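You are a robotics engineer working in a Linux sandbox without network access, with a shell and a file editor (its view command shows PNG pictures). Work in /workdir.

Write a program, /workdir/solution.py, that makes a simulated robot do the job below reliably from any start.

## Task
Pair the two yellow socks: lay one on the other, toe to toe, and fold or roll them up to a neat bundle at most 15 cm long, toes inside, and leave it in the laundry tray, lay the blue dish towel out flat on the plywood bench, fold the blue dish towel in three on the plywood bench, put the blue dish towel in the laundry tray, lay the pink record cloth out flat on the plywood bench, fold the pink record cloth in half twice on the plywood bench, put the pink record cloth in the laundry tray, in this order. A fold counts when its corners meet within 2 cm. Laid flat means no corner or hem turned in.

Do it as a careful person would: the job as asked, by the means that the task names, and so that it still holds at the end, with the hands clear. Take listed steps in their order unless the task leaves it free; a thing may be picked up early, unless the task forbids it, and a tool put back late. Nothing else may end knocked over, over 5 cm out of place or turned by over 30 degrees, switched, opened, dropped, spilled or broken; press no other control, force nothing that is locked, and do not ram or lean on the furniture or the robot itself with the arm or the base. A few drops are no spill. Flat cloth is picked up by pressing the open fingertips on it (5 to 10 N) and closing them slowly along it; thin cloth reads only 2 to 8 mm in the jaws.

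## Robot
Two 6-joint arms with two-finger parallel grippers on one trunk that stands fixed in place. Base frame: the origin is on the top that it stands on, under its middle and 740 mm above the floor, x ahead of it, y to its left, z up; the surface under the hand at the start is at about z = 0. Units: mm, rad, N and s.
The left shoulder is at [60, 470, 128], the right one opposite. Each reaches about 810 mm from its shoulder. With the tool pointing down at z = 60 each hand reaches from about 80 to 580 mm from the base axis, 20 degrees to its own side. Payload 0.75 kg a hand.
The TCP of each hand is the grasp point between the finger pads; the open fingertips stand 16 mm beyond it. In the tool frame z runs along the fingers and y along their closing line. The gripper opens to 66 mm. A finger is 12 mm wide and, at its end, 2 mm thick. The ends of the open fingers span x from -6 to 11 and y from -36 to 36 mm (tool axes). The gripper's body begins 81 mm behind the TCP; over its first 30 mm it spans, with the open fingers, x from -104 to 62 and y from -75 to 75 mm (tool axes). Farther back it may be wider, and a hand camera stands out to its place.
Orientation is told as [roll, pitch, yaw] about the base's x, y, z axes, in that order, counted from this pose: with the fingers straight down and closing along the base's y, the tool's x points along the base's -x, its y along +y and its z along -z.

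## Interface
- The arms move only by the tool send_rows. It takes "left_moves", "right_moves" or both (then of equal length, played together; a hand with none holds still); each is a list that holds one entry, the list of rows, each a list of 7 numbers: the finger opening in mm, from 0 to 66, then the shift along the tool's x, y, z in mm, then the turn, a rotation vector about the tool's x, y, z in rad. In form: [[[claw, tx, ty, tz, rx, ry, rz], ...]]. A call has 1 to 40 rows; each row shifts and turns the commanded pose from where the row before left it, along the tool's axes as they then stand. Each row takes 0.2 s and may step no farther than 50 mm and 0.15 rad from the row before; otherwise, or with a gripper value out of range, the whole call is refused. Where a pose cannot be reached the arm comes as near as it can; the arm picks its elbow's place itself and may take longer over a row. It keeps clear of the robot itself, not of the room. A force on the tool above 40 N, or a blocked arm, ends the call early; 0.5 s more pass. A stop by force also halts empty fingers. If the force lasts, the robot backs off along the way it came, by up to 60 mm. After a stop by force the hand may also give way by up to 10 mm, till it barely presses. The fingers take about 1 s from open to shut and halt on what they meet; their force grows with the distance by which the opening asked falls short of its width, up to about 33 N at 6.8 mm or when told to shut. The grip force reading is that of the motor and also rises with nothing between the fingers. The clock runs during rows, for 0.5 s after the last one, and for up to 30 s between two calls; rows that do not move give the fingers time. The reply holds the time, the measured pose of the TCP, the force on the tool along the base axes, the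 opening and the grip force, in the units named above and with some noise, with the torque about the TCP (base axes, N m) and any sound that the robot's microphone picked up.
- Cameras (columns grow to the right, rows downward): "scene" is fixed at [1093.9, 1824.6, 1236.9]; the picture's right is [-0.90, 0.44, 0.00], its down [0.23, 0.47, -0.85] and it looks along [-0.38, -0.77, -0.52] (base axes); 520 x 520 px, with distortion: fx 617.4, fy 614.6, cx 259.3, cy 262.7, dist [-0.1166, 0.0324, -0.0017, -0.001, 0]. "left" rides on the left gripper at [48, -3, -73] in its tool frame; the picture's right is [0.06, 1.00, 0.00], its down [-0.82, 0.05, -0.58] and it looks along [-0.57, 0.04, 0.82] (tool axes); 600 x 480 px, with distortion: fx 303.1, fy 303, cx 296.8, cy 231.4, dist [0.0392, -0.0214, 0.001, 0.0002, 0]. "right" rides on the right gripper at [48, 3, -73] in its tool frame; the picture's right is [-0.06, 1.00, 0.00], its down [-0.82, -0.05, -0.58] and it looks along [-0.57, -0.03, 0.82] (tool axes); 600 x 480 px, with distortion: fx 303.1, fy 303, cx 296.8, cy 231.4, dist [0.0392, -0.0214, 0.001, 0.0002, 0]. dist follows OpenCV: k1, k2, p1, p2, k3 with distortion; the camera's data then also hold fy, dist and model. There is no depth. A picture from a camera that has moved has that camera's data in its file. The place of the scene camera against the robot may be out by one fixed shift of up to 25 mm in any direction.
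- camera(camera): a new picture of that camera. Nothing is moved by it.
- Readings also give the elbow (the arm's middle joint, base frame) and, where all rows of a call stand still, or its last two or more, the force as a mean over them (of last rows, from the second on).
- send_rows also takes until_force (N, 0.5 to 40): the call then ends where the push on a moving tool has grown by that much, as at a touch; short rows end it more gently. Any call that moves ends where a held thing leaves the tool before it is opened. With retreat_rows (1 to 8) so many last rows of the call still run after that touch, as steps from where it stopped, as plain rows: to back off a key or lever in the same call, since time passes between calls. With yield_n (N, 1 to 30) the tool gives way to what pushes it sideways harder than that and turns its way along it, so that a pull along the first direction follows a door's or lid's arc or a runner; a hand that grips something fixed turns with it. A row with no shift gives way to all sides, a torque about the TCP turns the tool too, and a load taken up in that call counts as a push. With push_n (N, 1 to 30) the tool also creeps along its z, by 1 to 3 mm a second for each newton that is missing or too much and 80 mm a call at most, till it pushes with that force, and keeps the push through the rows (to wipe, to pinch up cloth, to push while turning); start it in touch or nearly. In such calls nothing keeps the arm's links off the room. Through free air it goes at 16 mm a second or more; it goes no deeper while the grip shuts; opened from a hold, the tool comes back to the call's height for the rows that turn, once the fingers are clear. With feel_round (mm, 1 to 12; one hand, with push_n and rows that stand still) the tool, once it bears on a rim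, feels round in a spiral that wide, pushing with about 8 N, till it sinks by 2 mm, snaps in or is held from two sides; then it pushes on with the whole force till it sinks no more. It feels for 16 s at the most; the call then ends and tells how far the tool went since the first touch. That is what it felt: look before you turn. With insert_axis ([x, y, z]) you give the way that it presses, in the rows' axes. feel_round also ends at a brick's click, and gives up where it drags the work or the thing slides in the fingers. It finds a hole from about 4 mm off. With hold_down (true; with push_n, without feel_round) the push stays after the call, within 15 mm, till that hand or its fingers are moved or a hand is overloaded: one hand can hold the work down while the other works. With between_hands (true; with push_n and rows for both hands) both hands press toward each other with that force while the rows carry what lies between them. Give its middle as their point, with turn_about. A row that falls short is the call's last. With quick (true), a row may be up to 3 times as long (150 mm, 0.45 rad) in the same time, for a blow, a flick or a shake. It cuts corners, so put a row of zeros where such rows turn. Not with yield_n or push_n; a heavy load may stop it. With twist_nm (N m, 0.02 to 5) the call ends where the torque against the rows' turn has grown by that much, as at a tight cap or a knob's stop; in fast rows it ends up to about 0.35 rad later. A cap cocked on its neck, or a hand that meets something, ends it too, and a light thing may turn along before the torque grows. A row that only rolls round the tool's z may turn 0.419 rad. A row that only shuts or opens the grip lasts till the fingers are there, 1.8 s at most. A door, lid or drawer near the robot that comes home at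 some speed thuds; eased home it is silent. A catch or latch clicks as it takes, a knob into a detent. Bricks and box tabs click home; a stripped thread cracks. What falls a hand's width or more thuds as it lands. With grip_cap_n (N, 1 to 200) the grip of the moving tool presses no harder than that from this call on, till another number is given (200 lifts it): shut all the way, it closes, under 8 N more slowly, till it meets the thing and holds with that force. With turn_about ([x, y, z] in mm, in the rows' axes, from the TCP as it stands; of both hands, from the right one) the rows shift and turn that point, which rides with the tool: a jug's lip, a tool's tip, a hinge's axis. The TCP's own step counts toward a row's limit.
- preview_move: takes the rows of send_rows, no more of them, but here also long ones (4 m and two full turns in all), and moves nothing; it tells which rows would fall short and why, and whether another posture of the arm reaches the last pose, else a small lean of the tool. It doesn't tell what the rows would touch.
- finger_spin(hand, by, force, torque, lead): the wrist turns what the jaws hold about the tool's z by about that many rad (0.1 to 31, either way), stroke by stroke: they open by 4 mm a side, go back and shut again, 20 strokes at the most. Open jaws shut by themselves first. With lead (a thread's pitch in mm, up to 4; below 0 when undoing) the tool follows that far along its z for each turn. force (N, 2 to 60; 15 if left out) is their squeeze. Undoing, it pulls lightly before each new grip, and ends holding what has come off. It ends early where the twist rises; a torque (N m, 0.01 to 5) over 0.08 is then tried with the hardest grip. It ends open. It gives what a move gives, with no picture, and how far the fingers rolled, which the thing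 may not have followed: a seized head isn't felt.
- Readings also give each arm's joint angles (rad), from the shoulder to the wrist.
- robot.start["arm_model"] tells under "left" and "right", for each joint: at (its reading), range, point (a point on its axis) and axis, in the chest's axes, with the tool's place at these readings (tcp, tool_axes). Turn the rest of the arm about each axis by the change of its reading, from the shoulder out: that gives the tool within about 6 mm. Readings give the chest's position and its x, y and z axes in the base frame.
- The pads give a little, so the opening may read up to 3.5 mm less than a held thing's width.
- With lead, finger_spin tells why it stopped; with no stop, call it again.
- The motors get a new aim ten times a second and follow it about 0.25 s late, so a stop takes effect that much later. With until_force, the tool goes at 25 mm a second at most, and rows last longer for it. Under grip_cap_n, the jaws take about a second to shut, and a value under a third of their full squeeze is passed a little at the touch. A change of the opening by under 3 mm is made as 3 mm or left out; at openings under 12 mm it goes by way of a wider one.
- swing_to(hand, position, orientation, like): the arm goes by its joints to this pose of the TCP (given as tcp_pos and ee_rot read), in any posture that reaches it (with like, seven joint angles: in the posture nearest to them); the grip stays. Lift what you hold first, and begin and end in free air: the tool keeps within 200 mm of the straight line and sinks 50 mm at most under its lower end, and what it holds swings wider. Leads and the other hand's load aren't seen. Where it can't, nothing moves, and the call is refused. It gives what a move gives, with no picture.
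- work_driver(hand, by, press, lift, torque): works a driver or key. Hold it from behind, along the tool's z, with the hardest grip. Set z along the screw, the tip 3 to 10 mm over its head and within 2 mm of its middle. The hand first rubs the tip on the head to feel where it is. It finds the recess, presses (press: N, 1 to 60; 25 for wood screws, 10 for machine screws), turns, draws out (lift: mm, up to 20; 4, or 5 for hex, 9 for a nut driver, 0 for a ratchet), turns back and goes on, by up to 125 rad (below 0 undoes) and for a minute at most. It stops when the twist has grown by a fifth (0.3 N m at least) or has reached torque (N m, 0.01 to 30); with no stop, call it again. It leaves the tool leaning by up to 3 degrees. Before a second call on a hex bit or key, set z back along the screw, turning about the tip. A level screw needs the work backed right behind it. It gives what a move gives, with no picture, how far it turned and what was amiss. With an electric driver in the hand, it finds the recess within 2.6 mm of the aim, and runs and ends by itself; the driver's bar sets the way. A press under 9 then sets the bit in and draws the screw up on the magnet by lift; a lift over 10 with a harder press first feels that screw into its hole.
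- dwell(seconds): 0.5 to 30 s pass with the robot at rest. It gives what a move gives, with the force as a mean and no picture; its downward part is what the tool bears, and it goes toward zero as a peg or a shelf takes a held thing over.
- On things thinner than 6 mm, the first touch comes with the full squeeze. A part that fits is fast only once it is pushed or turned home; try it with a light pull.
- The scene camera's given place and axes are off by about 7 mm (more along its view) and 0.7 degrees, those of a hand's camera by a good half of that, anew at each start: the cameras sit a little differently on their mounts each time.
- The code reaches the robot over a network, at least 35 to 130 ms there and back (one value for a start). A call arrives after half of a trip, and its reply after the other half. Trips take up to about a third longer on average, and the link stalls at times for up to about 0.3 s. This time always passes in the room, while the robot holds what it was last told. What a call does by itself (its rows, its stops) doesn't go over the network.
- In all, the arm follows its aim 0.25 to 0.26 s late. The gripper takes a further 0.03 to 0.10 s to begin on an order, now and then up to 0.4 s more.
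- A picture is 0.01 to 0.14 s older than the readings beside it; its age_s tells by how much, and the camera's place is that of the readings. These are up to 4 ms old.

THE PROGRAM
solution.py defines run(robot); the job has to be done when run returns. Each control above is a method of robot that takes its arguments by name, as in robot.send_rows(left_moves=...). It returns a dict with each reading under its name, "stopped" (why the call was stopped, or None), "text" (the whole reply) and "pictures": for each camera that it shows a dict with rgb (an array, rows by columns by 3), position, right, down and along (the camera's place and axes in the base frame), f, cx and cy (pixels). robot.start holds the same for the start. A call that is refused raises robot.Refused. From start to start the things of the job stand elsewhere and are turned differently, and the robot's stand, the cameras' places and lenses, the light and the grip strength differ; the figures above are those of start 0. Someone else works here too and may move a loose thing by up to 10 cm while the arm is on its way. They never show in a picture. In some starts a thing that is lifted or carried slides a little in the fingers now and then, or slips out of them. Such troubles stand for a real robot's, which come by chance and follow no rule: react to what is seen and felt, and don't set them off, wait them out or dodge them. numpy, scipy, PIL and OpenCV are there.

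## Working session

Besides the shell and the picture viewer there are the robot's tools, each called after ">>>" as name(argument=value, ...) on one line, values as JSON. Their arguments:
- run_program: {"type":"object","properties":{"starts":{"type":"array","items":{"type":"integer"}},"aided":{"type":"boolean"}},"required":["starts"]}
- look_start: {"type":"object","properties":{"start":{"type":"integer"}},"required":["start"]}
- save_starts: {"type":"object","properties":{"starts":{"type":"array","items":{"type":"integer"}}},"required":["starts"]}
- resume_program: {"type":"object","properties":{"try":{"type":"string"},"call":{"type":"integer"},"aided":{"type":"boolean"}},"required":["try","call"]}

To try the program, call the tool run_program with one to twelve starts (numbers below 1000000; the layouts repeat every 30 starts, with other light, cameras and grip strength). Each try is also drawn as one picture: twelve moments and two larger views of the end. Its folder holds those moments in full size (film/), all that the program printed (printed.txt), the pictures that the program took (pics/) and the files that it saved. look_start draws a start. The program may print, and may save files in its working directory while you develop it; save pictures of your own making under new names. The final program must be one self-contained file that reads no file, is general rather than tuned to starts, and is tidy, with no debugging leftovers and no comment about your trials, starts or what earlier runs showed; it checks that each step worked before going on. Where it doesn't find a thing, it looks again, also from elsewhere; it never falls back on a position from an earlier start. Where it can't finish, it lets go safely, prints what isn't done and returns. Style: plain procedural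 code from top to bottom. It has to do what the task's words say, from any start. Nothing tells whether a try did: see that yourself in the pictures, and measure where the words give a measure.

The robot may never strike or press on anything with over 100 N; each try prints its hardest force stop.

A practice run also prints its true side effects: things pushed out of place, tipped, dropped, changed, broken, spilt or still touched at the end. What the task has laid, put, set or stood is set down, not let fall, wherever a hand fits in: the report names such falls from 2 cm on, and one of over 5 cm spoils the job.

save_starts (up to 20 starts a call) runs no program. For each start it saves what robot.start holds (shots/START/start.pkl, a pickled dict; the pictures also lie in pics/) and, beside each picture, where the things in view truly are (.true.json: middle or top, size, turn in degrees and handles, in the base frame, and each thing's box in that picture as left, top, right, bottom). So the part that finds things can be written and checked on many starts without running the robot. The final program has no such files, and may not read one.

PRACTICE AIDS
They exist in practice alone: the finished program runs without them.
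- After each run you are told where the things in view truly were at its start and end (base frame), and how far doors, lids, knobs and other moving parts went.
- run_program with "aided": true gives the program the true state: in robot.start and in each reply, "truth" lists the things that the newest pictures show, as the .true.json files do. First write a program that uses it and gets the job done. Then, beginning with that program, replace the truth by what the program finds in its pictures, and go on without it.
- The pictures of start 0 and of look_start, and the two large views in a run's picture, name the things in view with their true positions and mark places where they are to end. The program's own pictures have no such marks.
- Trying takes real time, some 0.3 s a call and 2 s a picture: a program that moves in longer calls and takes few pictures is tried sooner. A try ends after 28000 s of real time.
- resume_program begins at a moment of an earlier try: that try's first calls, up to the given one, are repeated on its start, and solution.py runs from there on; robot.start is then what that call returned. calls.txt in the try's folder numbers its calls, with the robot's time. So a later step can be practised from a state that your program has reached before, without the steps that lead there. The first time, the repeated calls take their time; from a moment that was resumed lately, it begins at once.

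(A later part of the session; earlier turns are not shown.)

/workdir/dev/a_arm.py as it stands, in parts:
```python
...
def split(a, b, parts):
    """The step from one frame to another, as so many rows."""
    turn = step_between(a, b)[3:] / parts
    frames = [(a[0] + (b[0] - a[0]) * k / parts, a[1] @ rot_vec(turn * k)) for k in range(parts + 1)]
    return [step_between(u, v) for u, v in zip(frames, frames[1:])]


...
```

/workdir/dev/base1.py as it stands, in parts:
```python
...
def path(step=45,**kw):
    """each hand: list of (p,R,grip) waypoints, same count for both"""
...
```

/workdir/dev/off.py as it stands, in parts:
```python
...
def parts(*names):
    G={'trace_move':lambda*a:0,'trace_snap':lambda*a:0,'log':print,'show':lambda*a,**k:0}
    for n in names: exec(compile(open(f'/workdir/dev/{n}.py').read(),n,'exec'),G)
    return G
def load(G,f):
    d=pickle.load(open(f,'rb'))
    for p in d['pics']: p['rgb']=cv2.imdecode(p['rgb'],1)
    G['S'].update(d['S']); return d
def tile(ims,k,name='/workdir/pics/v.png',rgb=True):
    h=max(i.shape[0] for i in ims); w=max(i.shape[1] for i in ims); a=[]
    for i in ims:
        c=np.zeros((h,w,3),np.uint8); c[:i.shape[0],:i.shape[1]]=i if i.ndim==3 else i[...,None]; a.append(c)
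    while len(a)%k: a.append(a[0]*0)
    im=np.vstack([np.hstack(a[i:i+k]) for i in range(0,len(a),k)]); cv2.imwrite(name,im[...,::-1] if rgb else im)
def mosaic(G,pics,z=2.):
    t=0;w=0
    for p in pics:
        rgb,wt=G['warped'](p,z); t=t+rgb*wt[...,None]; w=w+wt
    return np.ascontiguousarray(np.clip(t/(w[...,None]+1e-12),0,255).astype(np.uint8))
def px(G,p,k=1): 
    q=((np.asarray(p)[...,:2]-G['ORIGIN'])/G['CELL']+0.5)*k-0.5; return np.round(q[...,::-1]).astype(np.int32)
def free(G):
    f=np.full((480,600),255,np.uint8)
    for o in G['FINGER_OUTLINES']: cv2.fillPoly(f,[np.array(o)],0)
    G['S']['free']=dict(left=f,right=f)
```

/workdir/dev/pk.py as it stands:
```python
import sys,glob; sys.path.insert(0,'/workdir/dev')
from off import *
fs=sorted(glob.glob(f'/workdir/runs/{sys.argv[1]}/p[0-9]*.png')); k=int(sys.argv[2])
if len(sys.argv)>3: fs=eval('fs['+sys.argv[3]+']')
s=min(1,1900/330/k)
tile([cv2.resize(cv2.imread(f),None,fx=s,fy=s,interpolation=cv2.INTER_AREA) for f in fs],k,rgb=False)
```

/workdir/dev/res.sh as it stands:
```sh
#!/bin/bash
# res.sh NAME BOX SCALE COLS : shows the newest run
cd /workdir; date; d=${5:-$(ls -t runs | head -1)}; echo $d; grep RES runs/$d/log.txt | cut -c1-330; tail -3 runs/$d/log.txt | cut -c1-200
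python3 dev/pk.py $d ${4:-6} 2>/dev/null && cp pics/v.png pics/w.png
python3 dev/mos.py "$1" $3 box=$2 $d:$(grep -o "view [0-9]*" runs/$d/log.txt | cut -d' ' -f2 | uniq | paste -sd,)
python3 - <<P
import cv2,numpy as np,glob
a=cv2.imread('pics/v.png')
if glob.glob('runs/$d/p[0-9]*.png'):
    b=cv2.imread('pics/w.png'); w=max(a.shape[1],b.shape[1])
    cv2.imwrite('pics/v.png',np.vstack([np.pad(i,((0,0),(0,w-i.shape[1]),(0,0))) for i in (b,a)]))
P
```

```bash
cd /workdir && dev/res.sh sock 260,-240,520,200 2 6
```

```text
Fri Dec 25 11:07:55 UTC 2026
016_start2
RES pinch 58 dt=3.0 {'left': 'err=[-0.  2.] z=2 F=16.6 -> 3.5/6.2 off=[0. 4.]', 'right': 'err=[ 1. -0.] z=3 F=11.5 -> 3.5/9.4 off=[ 0. -6.]'}
RES paired [337. 132.] view 7 t 85.1 [[331, -186, 12], [457, -45, 2], [346, 147, 2], [298, 109, 10]] open 0.99 top 19.0 [[342, -178, 21], [431, -31, 5], [342, 125, 36], [320, 77, 12]] open 0.8 top 37.0
RES stroked [147. 339.] view 9 t 98.2 [[324, -191, 9], [456, -46, 1], [345, 147, 2], [290, 105, 8]] open 1.0 top 14.0 [[332, -198, 18], [431, -33, 5], [332, 143, 14], [316, 80, 14]] open 0.84 top 26.0
RES pinch 64 dt=3.2 {'right': 'err=[-0. -3.] z=3 F=21.0 -> 3.8/33.4 off=[-1. -4.]'}
RES flip {'right': array([ 2., -1.,  4.])}
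RES foot folded [ 89. 214.] view 12 t 113.9 [[353, 66, 31], [453, -45, 4], [346, 148, 2], [290, 107, 8]] open 0.59 top 38.0 [[352, 97, 24], [428, -30, 5], [333, 145, 13], [316, 82, 14]] open 0.49 top 31.0
RES pinch 64 dt=3.2 {'left': 'err=[ 2. -1.] z=3 F=12.0 -> 3.2/32.8 off=[-1.  5.]'}
RES flip {'left': array([1., 1., 5.])}
RES bundle [ 92. 131.] view 15 t 128.8 [[370, 10, 20], [452, -44, 3], [395, 24, 59], [374, 10, 54]] open 0.4 top 66.0 [[390, 4, 24], [427, -29, 5], [414, -9, 36], [356, -11, 30]] open 0.32 top 44.0
[61] cam left
[62] cam right
RES bundle [ 92. 131.] view 15 t 128.8 [[370, 10, 20], [452, -44, 3], [395, 24, 59], [374, 10, 54]] open 0.4 top 66.0 [[390, 4, 24], [427, -29, 5], [414, -9, 36], [356, -11, 30]] open 0.32 top 44.0
```

View /workdir/pics/v.png

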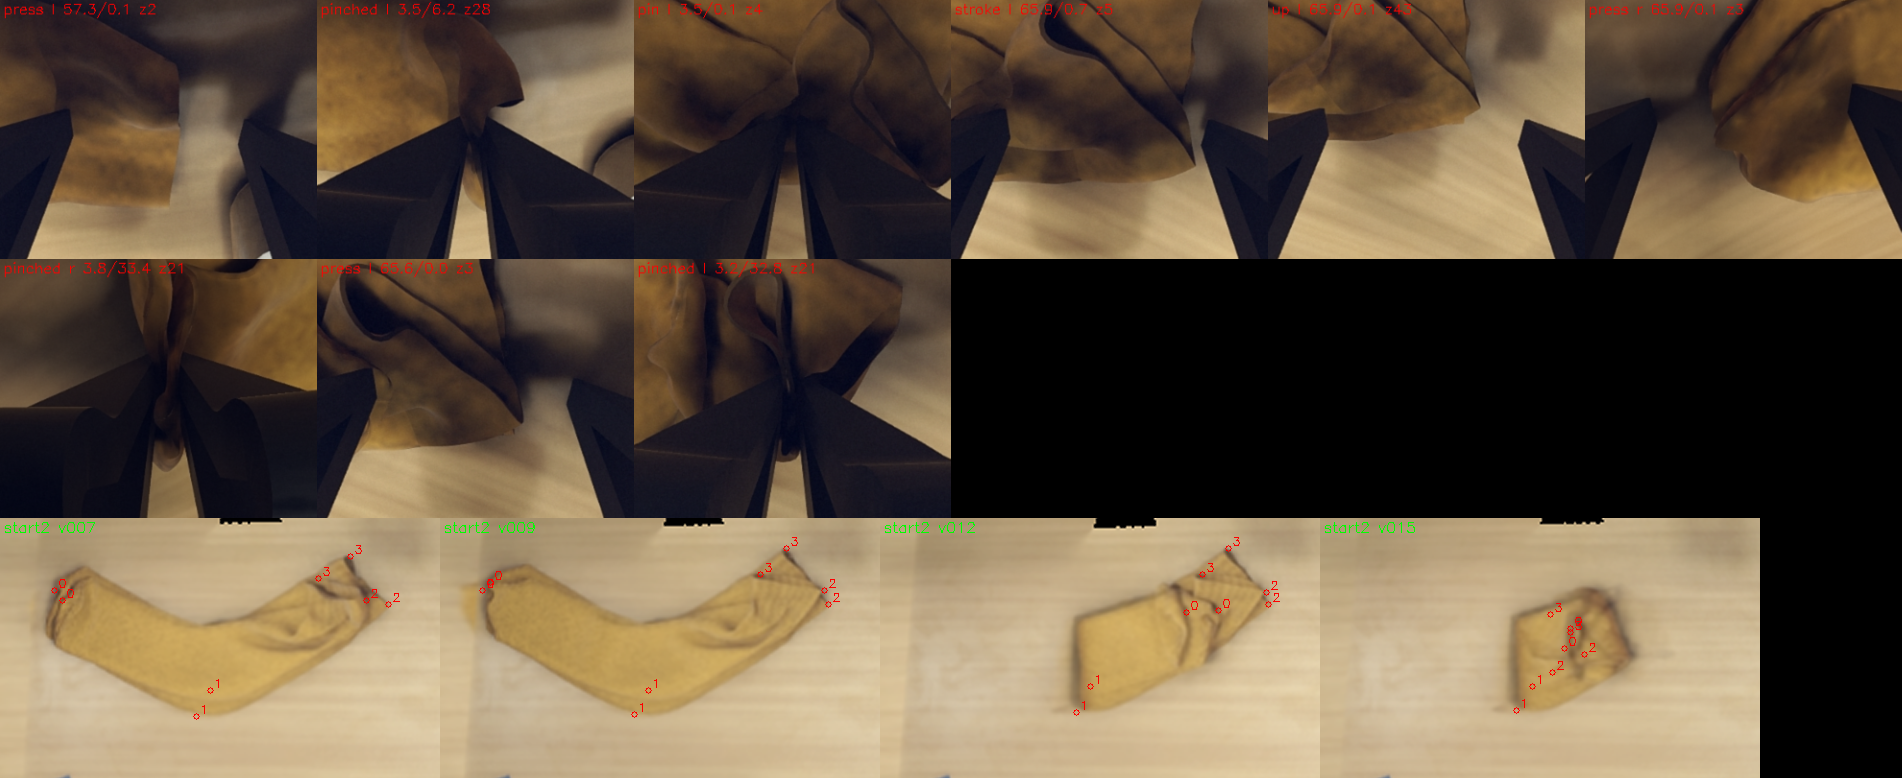

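```bash
cd /workdir && grep -h "RES tray" runs/013_start{4,5,2,1}/log.txt | cut -c1-260; cat > dev/t4.py <<'E'
import sys; sys.path.insert(0,'/workdir/dev')
from off import *
np.set_printoptions(precision=1,suppress=True)
G=parts('a_arm','b_cam','d_see','c_hand','e_cloth'); free(G); ims=[]
for a in sys.argv[1:]:
    run,sel=a.split(':'); fs=sorted(glob.glob(f'/workdir/runs/{run}/v*.pkl'))
    for grp in sel.split(','):
        pics=[]
        for i in grp.split('+'): d=load(G,fs[int(i)-1]); pics+=d['pics']
        m=mosaic(G,pics,35.)
        for x in G['patches'](pics,'white',35.,20000): cv2.polylines(m,[px(G,x['line'])],True,(255,0,0),1)
        ims.append(cv2.resize(np.ascontiguousarray(m[90:410,380:650]),None,fx=1.4,fy=1.4))
tile(ims,5)
E
ls runs/013_start4/*.pkl | tail -14 | xargs -n1 basename | paste -sd' '; ls runs/013_start1/*.pkl | tail -9 | xargs -n1 basename | paste -sd' '; python3 dev/t4.py 013_start4:1,47+48,49+50,51+52 013_start1:1,39+40,41+42 013_start2:21+22 013_start5:28+29
```

```text
RES tray {'centre': array([387.21, 454.11]), 'out': array([1.  , 0.01]), 'side': array([-0.01,  1.  ]), 'edge': np.float64(293.9999814398464)} (array([350.93, 350.79]), array([318.65, 321.91])) [386.0, 456.0, 18.0] 91.0
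RES tray doubt [(array([333.27, 379.64]), array([378.67, 142.17]))]
RES tray doubt [(array([374.24, 393.32]), array([379.4 , 181.94]))]
RES tray doubt [(array([369.18, 404.97]), array([393.33, 173.56]))]
RES tray {'centre': array([434.86, 440.16]), 'out': array([ 1.  , -0.04]), 'side': array([0.04, 1.  ]), 'edge': np.float64(273.3032143985599)} (array([353.48, 351.4 ]), array([313.25, 316.7 ])) [443.0, 432.0, 18.0] 87.0
RES tray {'centre': array([434.13, 438.82]), 'out': array([ 1.  , -0.04]), 'side': array([0.04, 1.  ]), 'edge': np.float64(274.011334103489)} (array([341.31, 342.76]), array([316.2 , 318.47])) [443.0, 432.0, 18.0] 87.0
RES tray {'centre': array([403.49, 449.64]), 'out': array([ 1.  , -0.04]), 'side': array([0.04, 1.  ]), 'edge': np.float64(280.56635766413615)} (array([344.47, 351.34]), array([320.39, 326.31])) [403.0, 449.0, 18.0] 88.0
RES tray {'centre': array([400.12, 454.03]), 'out': array([ 1.  , -0.01]), 'side': array([0.01, 1.  ]), 'edge': np.float64(290.1352648428932)} (array([339.79, 345.3 ]), array([326.09, 301.92])) [404.0, 449.0, 18.0] 88.0
RES tray {'centre': array([494.82, 443.42]), 'out': array([ 1.  , -0.02]), 'side': array([0.02, 1.  ]), 'edge': np.float64(277.70599409579245)} (array([350.07, 350.03]), array([321.26, 325.66])) [484.0, 447.0, 18.0] 89.0
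RES tray doubt [(array([520.01, 252.55]), array([427.58,  80.7 ]))]
RES tray {'centre': array([484.73, 438.86]), 'out': array([ 1.  , -0.01]), 'side': array([0.01, 1.  ]), 'edge': np.float64(278.3301442771508)} (array([353.53, 308.95]), array([329.9, 300.1])) [484.0, 447.0, 18.0] 89.0
v041_look.pkl v042_find.pkl v043_look.pkl v044_look.pkl v045_look.pkl v046_find.pkl v047_look.pkl v048_look.pkl v049_look.pkl v050_look.pkl v051_look.pkl v052_look.pkl v053_look.pkl v054_look.pkl
v037_look.pkl v038_find.pkl v039_look.pkl v040_look.pkl v041_look.pkl v042_look.pkl v043_look.pkl v044_look.pkl v045_find.pkl
```

View /workdir/pics/v.png

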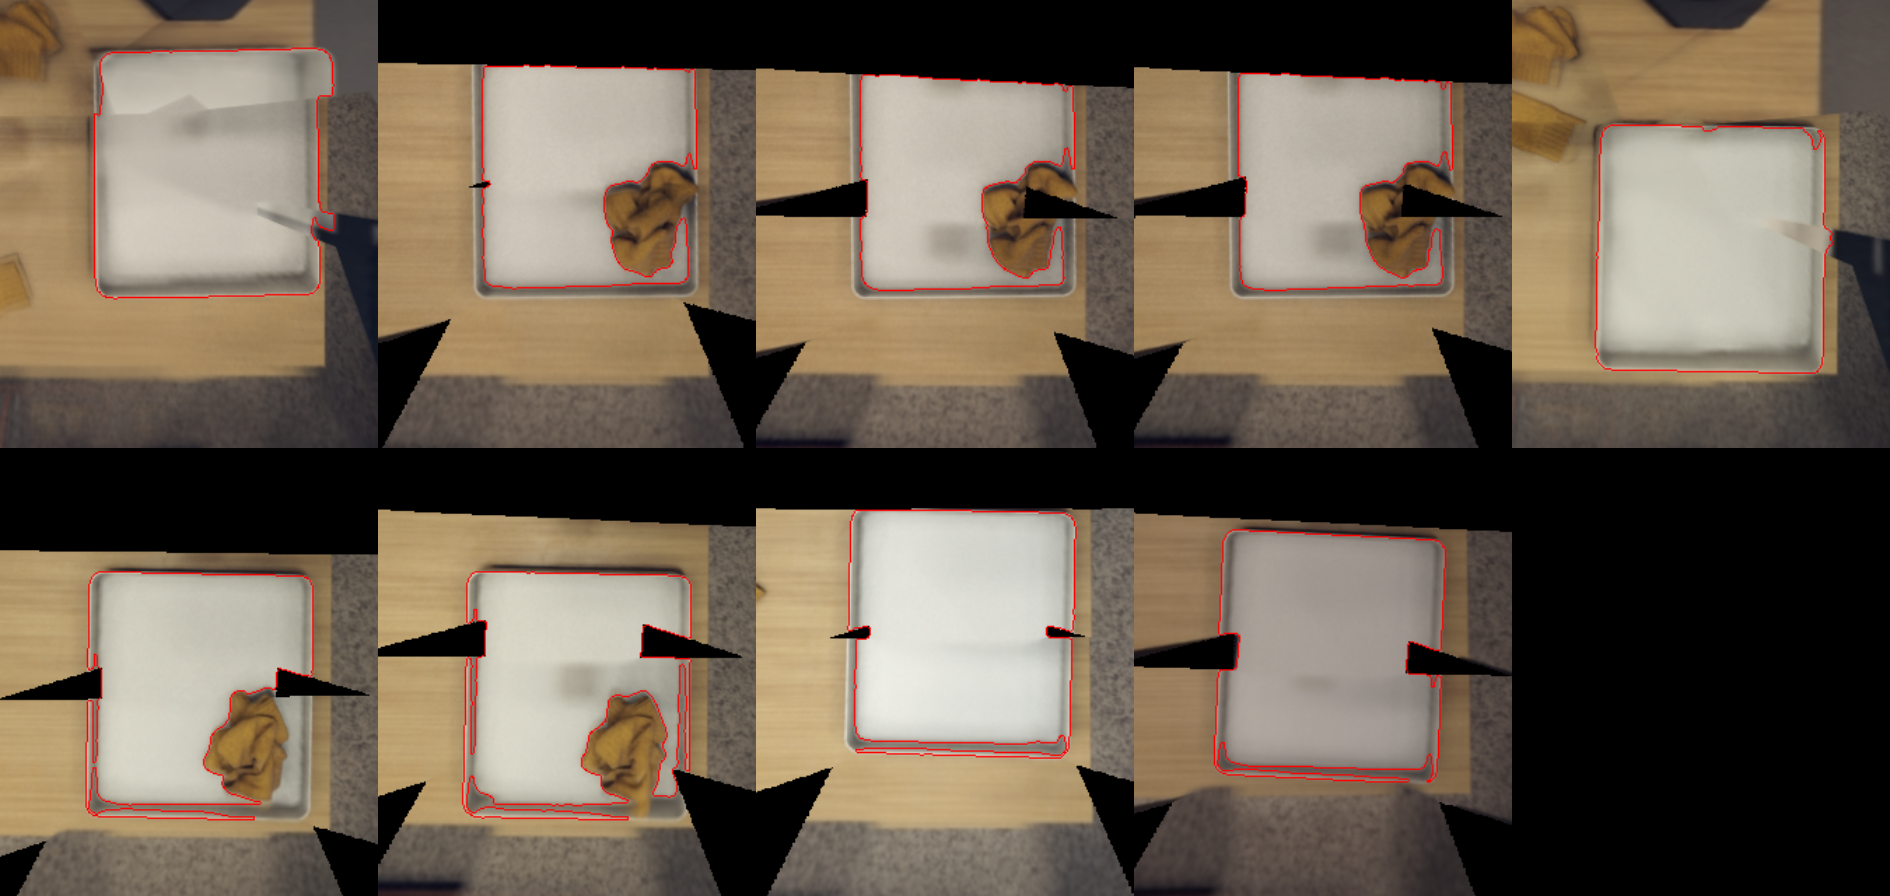

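```bash
cd /workdir; ls; ls dev; wc -l dev/*.py; cat dev/a_arm.py dev/b_cam.py
```

```text
dev
pics
runs
shots
show0.py
show1.py
solution.py
start0
a_arm.py
b_cam.py
ba.py
ba1.pkl
ba10.pkl
ba3.pkl
ba5.pkl
ba7.pkl
ba9.pkl
base0.py
base1.py
build.py
c_hand.py
cal2.py
d_see.py
dry.py
e_cloth.py
f_sock.py
mont.py
mos.py
off.py
old_c_hand.py
old_x4_solution.py
ov.py
ov2.py
pk.py
r1.py
r2.py
r3.py
ref.json
ref1.pkl
ref10.pkl
ref3.pkl
ref5.pkl
ref7.pkl
ref9.pkl
res.sh
t1.py
t2.py
t3.py
t4.py
tips.py
views.py
x1.py
x2.py
x3.py
x4.py
x5.py
x_common.py
z_dev.py
   242 dev/a_arm.py
   139 dev/b_cam.py
    94 dev/ba.py
    37 dev/base0.py
    98 dev/base1.py
     9 dev/build.py
   280 dev/c_hand.py
    68 dev/cal2.py
   156 dev/d_see.py
    50 dev/dry.py
   251 dev/e_cloth.py
   152 dev/f_sock.py
    11 dev/mont.py
    25 dev/mos.py
    27 dev/off.py
   157 dev/old_c_hand.py
   839 dev/old_x4_solution.py
    26 dev/ov.py
     9 dev/ov2.py
     6 dev/pk.py
    28 dev/r1.py
    24 dev/r2.py
    20 dev/r3.py
    23 dev/t1.py
    18 dev/t2.py
    13 dev/t3.py
    13 dev/t4.py
    23 dev/tips.py
    22 dev/views.py
    29 dev/x1.py
    39 dev/x2.py
   104 dev/x3.py
   151 dev/x4.py
    19 dev/x5.py
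    34 dev/x_common.py
    32 dev/z_dev.py
  3268 total
import numpy as np
import cv2
from scipy import ndimage
from scipy.spatial.transform import Rotation

# ---------------------------------------------------------------- the arms

HANDS = ('left', 'right')
SIDE = {'left': 1.0, 'right': -1.0}
UPPER_ARM, ELBOW_BEND, FOREARM, HAND = 305.94, 0.1974, 300.0, 199.7
DOWN = np.diag([-1.0, 1.0, -1.0])
TIP = np.array([3.0, 0.0, 16.0])
OPEN = 66.0

S = {}


class GiveUp(Exception):
    """A step cannot be finished."""


def vec(*values):
    return np.array(values, float)


def norm(v):
    return float(np.linalg.norm(v))


def unit(v):
    return np.asarray(v, float) / (norm(v) + 1e-9)


def heading(angle):
    return vec(np.cos(angle), np.sin(angle))


def angle_of(v):
    return float(np.arctan2(v[1], v[0]))


def across(v):
    return vec(-v[1], v[0])


def cross(a, b):
    return a[..., 0] * b[..., 1] - a[..., 1] * b[..., 0]


def wrap(angle):
    return (angle + np.pi) % (2 * np.pi) - np.pi


def turned(v, angle):
    return rot_z(angle)[:2, :2] @ v


def rot_z(a):
    c, s = np.cos(a), np.sin(a)
    return np.array([[c, -s, 0], [s, c, 0], [0, 0, 1.0]])


def rot_y(a):
    c, s = np.cos(a), np.sin(a)
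    return np.array([[c, 0, s], [0, 1.0, 0], [-s, 0, c]])


def rot_vec(v):
    return cv2.Rodrigues(np.asarray(v, float))[0]


def forward(hand, q):
    """Place and axes of the TCP for six joint angles."""
    turn = rot_z(q[0])
    fore = turn @ rot_y(q[1] + q[2])
    axes = fore @ rot_z(q[3]) @ rot_y(q[4]) @ rot_z(q[5])
    upper = (turn @ rot_y(q[1] + ELBOW_BEND))[:, 2]
    return S['shoulder'][hand] + UPPER_ARM * upper + FOREARM * fore[:, 2] + HAND * axes[:, 2], axes


def inverse(hand, tcp, axes):
    """Joint angles for a TCP pose, or None where the wrist is out of reach."""
    w = tcp - HAND * axes[:, 2] - S['shoulder'][hand]
    d = norm(w)
    if not 100 < d < UPPER_ARM + FOREARM - 2:
        return None
    turn, slope = np.arctan2(w[1], w[0]), np.arctan2(np.hypot(w[0], w[1]), w[2])
    lift = slope - np.arccos((UPPER_ARM ** 2 + d * d - FOREARM ** 2) / (2 * UPPER_ARM * d)) - ELBOW_BEND
    fore = slope + np.arccos((FOREARM ** 2 + d * d - UPPER_ARM ** 2) / (2 * FOREARM * d))
    m = (rot_z(turn) @ rot_y(fore)).T @ axes
    return vec(turn, lift, fore - lift, np.arctan2(m[1, 2], m[0, 2]),
               np.arccos(np.clip(m[2, 2], -1, 1)), np.arctan2(m[2, 1], -m[2, 0]))


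def joint_readings(hand):
    q = np.array(S['last'][hand + '_joint angles'], float)[[0, 1, 3, 4, 5, 6]]
    q[[0, 3, 5]] *= -SIDE[hand]
    return q


def read_pose(hand):
    last = S['last']
    return vec(*last[hand + '_tcp_pos']), Rotation.from_euler('xyz', last[hand + '_ee_rot']).as_matrix() @ DOWN


# A pose is [x, y, z, yaw, lean x, lean y]: where the fingertips are, which way the hand's camera
# faces, and how far (rad) the fingers tilt from straight down toward +x and +y.

def pose(xy, z, yaw, lean=(0, 0)):
    return vec(xy[0], xy[1], z, yaw, lean[0], lean[1])


def raised(p, z):
    return pose(p, z, p[3], p[4:])


def shifted(p, by):
    return pose(p[:2] + by, p[2], p[3], p[4:])


def frame_of(p):
    axes = rot_vec([p[5], -p[4], 0]) @ rot_z(p[3]) @ DOWN
    return p[:3] - axes @ TIP, axes


def pose_of(hand, tcp, axes):
    z = axes[:, 2]
    lean = unit(z[:2]) * np.arccos(np.clip(-z[2], -1, 1))
    level = rot_vec([lean[1], -lean[0], 0]).T @ axes
    tip = tcp + axes @ TIP
    out = bearing(hand, tip)
    return pose(tip, tip[2], out + wrap(angle_of(-level[:, 0]) - out), lean)


def bearing(hand, xy):
    """The direction from a hand's shoulder to a place."""
    return angle_of(np.asarray(xy[:2]) - S['shoulder'][hand][:2])


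def distance(hand, xy):
    return norm(np.asarray(xy[:2]) - S['shoulder'][hand][:2])


def motor_angles(hand, p):
    """What the motors must read for the fingertips to be truly at a pose; None if they cannot."""
    q = inverse(hand, *frame_of(p))
    if q is None:
        return None
    q = q - S['error'][hand][:6]
    fits = -1.7 < q[1] < 1.2 and 0.45 < q[2] < 3.0 and abs(q[3]) < 1.6 and 0.15 < q[4] < 2.16 and abs(q[5]) < 3.02
    return q if fits else None


def within_reach(hand, p, way=None, most=1.5):
    """The pose with as little further lean (along `way`, else outward) as brings it in reach, or None."""
    way = heading(bearing(hand, p)) if way is None else way
    for extra in np.arange(0, most, 0.03):
        trial = p + np.r_[0, 0, 0, 0, way * extra]
        if motor_angles(hand, trial) is not None:
            return trial
    return None


def where(hand):
    """The true pose of the fingertips, from the motors and the calibration."""
    return pose_of(hand, *forward(hand, joint_readings(hand) + S['error'][hand][:6]))


def motor_frame(hand, p):
    """What the TCP must read for the fingertips to be at a pose, leaning more if need be."""
    near = within_reach(hand, p)
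    if near is None:
        raise GiveUp('the %s hand cannot reach %s' % (hand, np.round(p[:3])))
    return forward(hand, motor_angles(hand, near))


def step_between(a, b):
    return np.r_[a[1].T @ (b[0] - a[0]), cv2.Rodrigues(a[1].T @ b[1])[0].ravel()]


def split(a, b, parts):
    """The step from one frame to another, as so many rows."""
    turn = step_between(a, b)[3:] / parts
    frames = [(a[0] + (b[0] - a[0]) * k / parts, a[1] @ rot_vec(turn * k)) for k in range(parts + 1)]
    return [step_between(u, v) for u, v in zip(frames, frames[1:])]


def move(*legs, **options):
    """Plays legs one after the other; returns False if the robot stopped on the way.

    A leg is a dict: under a hand's name its next pose, 'grip' the openings by hand,
    'speed' in mm/s and 'rows' the least number of rows.
    """
    hands = [h for h in HANDS if any(h in leg or h in leg.get('grip', {}) for leg in legs)]
    if any(leg.get('speed', 0) > 245 for leg in legs):
        options['quick'] = True
    longest, widest = (148, 0.44) if 'quick' in options else (49, 0.147)
    rows = {h: [] for h in hands}
    aim, sent, grip = dict(S['aim']), dict(S['sent']), dict(S['grip'])
    for leg in legs:
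        goal = {h: leg.get(h, aim[h]) for h in hands}
        opening = {h: leg.get('grip', {}).get(h, grip[h]) for h in hands}
        way = max(norm(goal[h][:3] - aim[h][:3]) for h in hands)
        turn = max(norm(goal[h][3:] - aim[h][3:]) for h in hands)
        count = int(max(leg.get('rows', 1), np.ceil(way / (0.2 * leg.get('speed', 230))), np.ceil(1.1 * turn / widest)))
        for share in np.arange(1, count + 1) / count:
            frame = {h: motor_frame(h, aim[h] + share * (goal[h] - aim[h])) if h in leg else sent[h] for h in hands}
            steps = [step_between(sent[h], frame[h]) for h in hands]
            parts = 1 + int(max(max(norm(s[:3]) / longest, norm(s[3:]) / widest) for s in steps))
            for h in hands:
                width = grip[h] + share * (opening[h] - grip[h])
                rows[h] += [np.round(np.r_[width, s], 6).tolist() for s in split(sent[h], frame[h], parts)]
                sent[h] = frame[h]
        aim.update(goal)
        grip.update(opening)
    for first in range(0, len(rows[hands[0]]), 40):
        S['last'] = S['robot'].send_rows(**{h + '_moves': [rows[h][first:first + 40]] for h in hands}, **options)
        trace_move(hands, sent, len(rows[hands[0]]))  #DEV
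        if S['last']['stopped'] or 'out of reach' in S['last']['text']:
            for h in hands:
                take_stock(h, 0 in (S['grip'][h], grip[h]))
            return False
    S['aim'], S['sent'], S['grip'] = aim, sent, grip
    return True


def take_stock(hand, told_to_shut=False):
    """Starts the bookkeeping of commands anew from the readings."""
    S['aim'][hand], S['sent'][hand] = where(hand), read_pose(hand)
    opening = S['last'][hand + '_opening']
    S['grip'][hand] = 0.0 if told_to_shut and opening < 24 else float(np.clip(opening, 0.1, OPEN))


def begin(robot):
    S.clear()
    S.update(robot=robot, last=robot.start, aim={}, sent={}, grip={}, doubted=False,
             floor={h: 2.0 for h in HANDS}, error={h: np.zeros(12) for h in HANDS})
    chest = vec(*robot.start['chest position'])
    S['shoulder'] = {h: chest + robot.start['arm_model'][h]['point'][1] for h in HANDS}
    for hand in HANDS:
        take_stock(hand)


# ---------------------------------------------------------------- the hand cameras

FINGER_CORNERS = np.array([[8.1, -33.5, 16], [8.1, 33.5, 16]])
FINGER_OUTLINES = [[[0, 212], [200, 150], [212, 210], [100, 480], [0, 480]],
                   [[600, 212], [380, 150], [368, 210], [465, 480], [600, 480]]]


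def snap(hand):
    """A picture from a hand, with the joint angles and the camera's mount."""
    data = S['robot'].camera(camera=hand)
    trace_snap(hand, data)  #DEV
    data = data['pictures'][hand]
    tcp, axes = read_pose(hand)
    q = inverse(hand, tcp, axes)
    return dict(hand=hand, rgb=np.array(data['rgb']), q=joint_readings(hand) if q is None else q,
                lens=np.array([[data['f'], 0, data['cx']], [0, data['fy'], data['cy']], [0, 0, 1]]),
                dist=np.array(data['dist'], float), seat=axes.T @ (vec(*data['position']) - tcp),
                facing=axes.T @ np.array([data['right'], data['down'], data['along']], float).T)


def camera_pose(pic, error=None):
    """True place and axes of a picture's camera. The error: six joint offsets, mount shift, mount turn."""
    error = S['error'][pic['hand']] if error is None else error
    tcp, axes = forward(pic['hand'], pic['q'] + error[:6])
    return tcp + axes @ (pic['seat'] + error[6:9]), axes @ rot_vec(error[9:]) @ pic['facing']


def rays(pic, pixels):
    flat = cv2.undistortPoints(np.asarray(pixels, float).reshape(-1, 1, 2), pic['lens'], pic['dist'])[:, 0]
    flat = np.c_[flat, np.ones(len(flat))]
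    return flat / np.linalg.norm(flat, axis=1)[:, None]


def project(pic, points):
    """Pixels of points in the base frame; far outside the picture for points that are not in view."""
    place, axes = camera_pose(pic)
    local = (np.asarray(points, np.float32) - place.astype(np.float32)) @ axes.astype(np.float32)
    depth = np.maximum(local[..., 2], 1)
    x, y = local[..., 0] / depth, local[..., 1] / depth
    k1, k2, p1, p2, k3 = (float(v) for v in pic['dist'])
    r = np.minimum(x * x + y * y, 2.5)
    gain = 1 + r * (k1 + r * (k2 + r * k3))
    u = (x * gain + 2 * p1 * x * y + p2 * (r + 2 * x * x)) * float(pic['lens'][0, 0]) + float(pic['lens'][0, 2])
    v = (y * gain + 2 * p2 * x * y + p1 * (r + 2 * y * y)) * float(pic['lens'][1, 1]) + float(pic['lens'][1, 2])
    return np.where(r < 2.5, u, -99).astype(np.float32), np.where(r < 2.5, v, -99).astype(np.float32)


def find_fingers(pics):
    """The corners of the open fingertips, and the pixels that the fingers leave free."""
    grey = np.sort([cv2.GaussianBlur(cv2.cvtColor(p['rgb'], cv2.COLOR_RGB2GRAY), (0, 0), 0.7) for p in pics], 0)[-2]
    free = np.full(grey.shape, 255, np.uint8)
    corners = []
    for sign, left, outline in ((1, 140, FINGER_OUTLINES[0]), (-1, 350, FINGER_OUTLINES[1])):
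        window = grey[140:240, left:left + 100]
        y, x = np.nonzero(window < cv2.threshold(window, 0, 255, cv2.THRESH_OTSU)[0])
        best = np.argsort(sign * x - 1.5 * y)[-3:]
        corners.append([x[best].mean() + left, y[best].mean() + 140])
        cv2.fillPoly(free, [np.array(outline)], 0)
    return np.array(corners), free


def matched_rays(pics):
    """Pairs of rays to the same feature, for every two pictures."""
    sift = cv2.SIFT_create(1000, contrastThreshold=0.02)
    found = []
    for pic in pics:
        grey = (255 * (cv2.cvtColor(pic['rgb'], cv2.COLOR_RGB2GRAY) / 255) ** 0.6).astype(np.uint8)
        keys, marks = sift.detectAndCompute(cv2.GaussianBlur(grey, (0, 0), 0.6), S['free'][pic['hand']])
        found.append((rays(pic, [k.pt for k in keys]), np.sqrt(marks / marks.sum(1)[:, None])) if len(keys) > 9 else None)
    pairs = []
    for i, a in enumerate(found):
        for j, b in enumerate(found[:i]):
            if a is None or b is None:
                continue
            likeness = a[1] @ b[1].T
            best = likeness.argmax(1)
            top = 1 - np.partition(likeness, -2, axis=1)[:, -2:]
            good = np.nonzero((top[:, 1] < 0.6 * top[:, 0]) & (likeness.argmax(0)[best] == np.arange(len(best))))[0]
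            if len(good) >= 5:
                good = good[::1 + len(good) // 50]
                pairs.append((i, j, a[0][good], b[0][best[good]]))
    return pairs


def calibrate(pics):
    """Finds the joint offsets and camera mounts under which the pictures agree with each other."""
    corners = {}
    S['free'] = {}
    for hand in HANDS:
        corners[hand], S['free'][hand] = find_fingers([p for p in pics if p['hand'] == hand])
    pairs = matched_rays(pics)
    spread = np.r_[np.tile([0.01, 0.005, 0.005, 0.035, 0.03, 0.045] + [4] * 3 + [0.005] * 3, 2), [0.004] * 6 * len(pics)]
    x = np.zeros(len(spread))
    for sweep in range(12):
        scale = max(0.7, 12 * 0.65 ** sweep)
        normal, slope = np.diag(1 / spread ** 2), x / spread ** 2
        cameras, chains = [], []
        for i, pic in enumerate(pics):
            first, own = 12 * HANDS.index(pic['hand']), slice(24 + 6 * i, 30 + 6 * i)
            error = x[first:first + 12] + np.r_[x[own], np.zeros(6)]
            place, axes = camera_pose(pic, error)
            chain = np.zeros((6, len(x)))
            for k, nudge in enumerate(np.eye(12) * 1e-5):
                moved, tilted = camera_pose(pic, error + nudge)
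                chain[:, first + k] = np.r_[moved - place, (tilted @ axes.T)[[2, 0, 1], [1, 2, 0]]] / 1e-5
            chain[:, own] = chain[:, first:first + 6]
            cameras.append((place, axes))
            chains.append(chain)
        for i, j, a, b in pairs:
            a, b, base = a @ cameras[i][1].T, b @ cameras[j][1].T, cameras[j][0] - cameras[i][0]
            way = unit(base)
            na, nb = np.cross(way, a), np.cross(b, way)
            size = np.sqrt((na * na + nb * nb).sum(1) + 1e-9)[:, None] / pics[i]['lens'][0, 0]
            skew = np.cross(a, b) / size
            miss = skew @ way
            shift = (skew - miss[:, None] * way) / norm(base)
            part = np.c_[-shift, np.cross(a, nb) / size, shift, np.cross(b, na) / size]
            weight = 1 / (scale * (1 + (miss / scale) ** 2)) ** 2
            chain = np.vstack([chains[i], chains[j]])
            normal += chain.T @ (part.T @ (part * weight[:, None])) @ chain
            slope += chain.T @ (part.T @ (weight * miss))
        for n, hand in enumerate(HANDS):
            pic, mount = next(p for p in pics if p['hand'] == hand), slice(12 * n + 6, 12 * n + 12)
            miss = finger_miss(pic, corners[hand], x[mount])
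            part = np.array([finger_miss(pic, corners[hand], x[mount] + d) - miss for d in np.eye(6) * 1e-5]).T / 1e-5
            normal[mount, mount] += part.T @ part
            slope[mount] += part.T @ miss
        x -= np.linalg.solve(normal, slope)
    for n, hand in enumerate(HANDS):
        S['error'][hand] = x[12 * n:12 * n + 12]
        S['aim'][hand] = where(hand)


def finger_miss(pic, corners, mount):
    seen = rays(pic, corners)
    due = (FINGER_CORNERS - pic['seat'] - mount[:3]) @ rot_vec(mount[3:]) @ pic['facing']
    return (due[:, :2] / due[:, 2:] - seen[:, :2] / seen[:, 2:]).ravel() * 200
```

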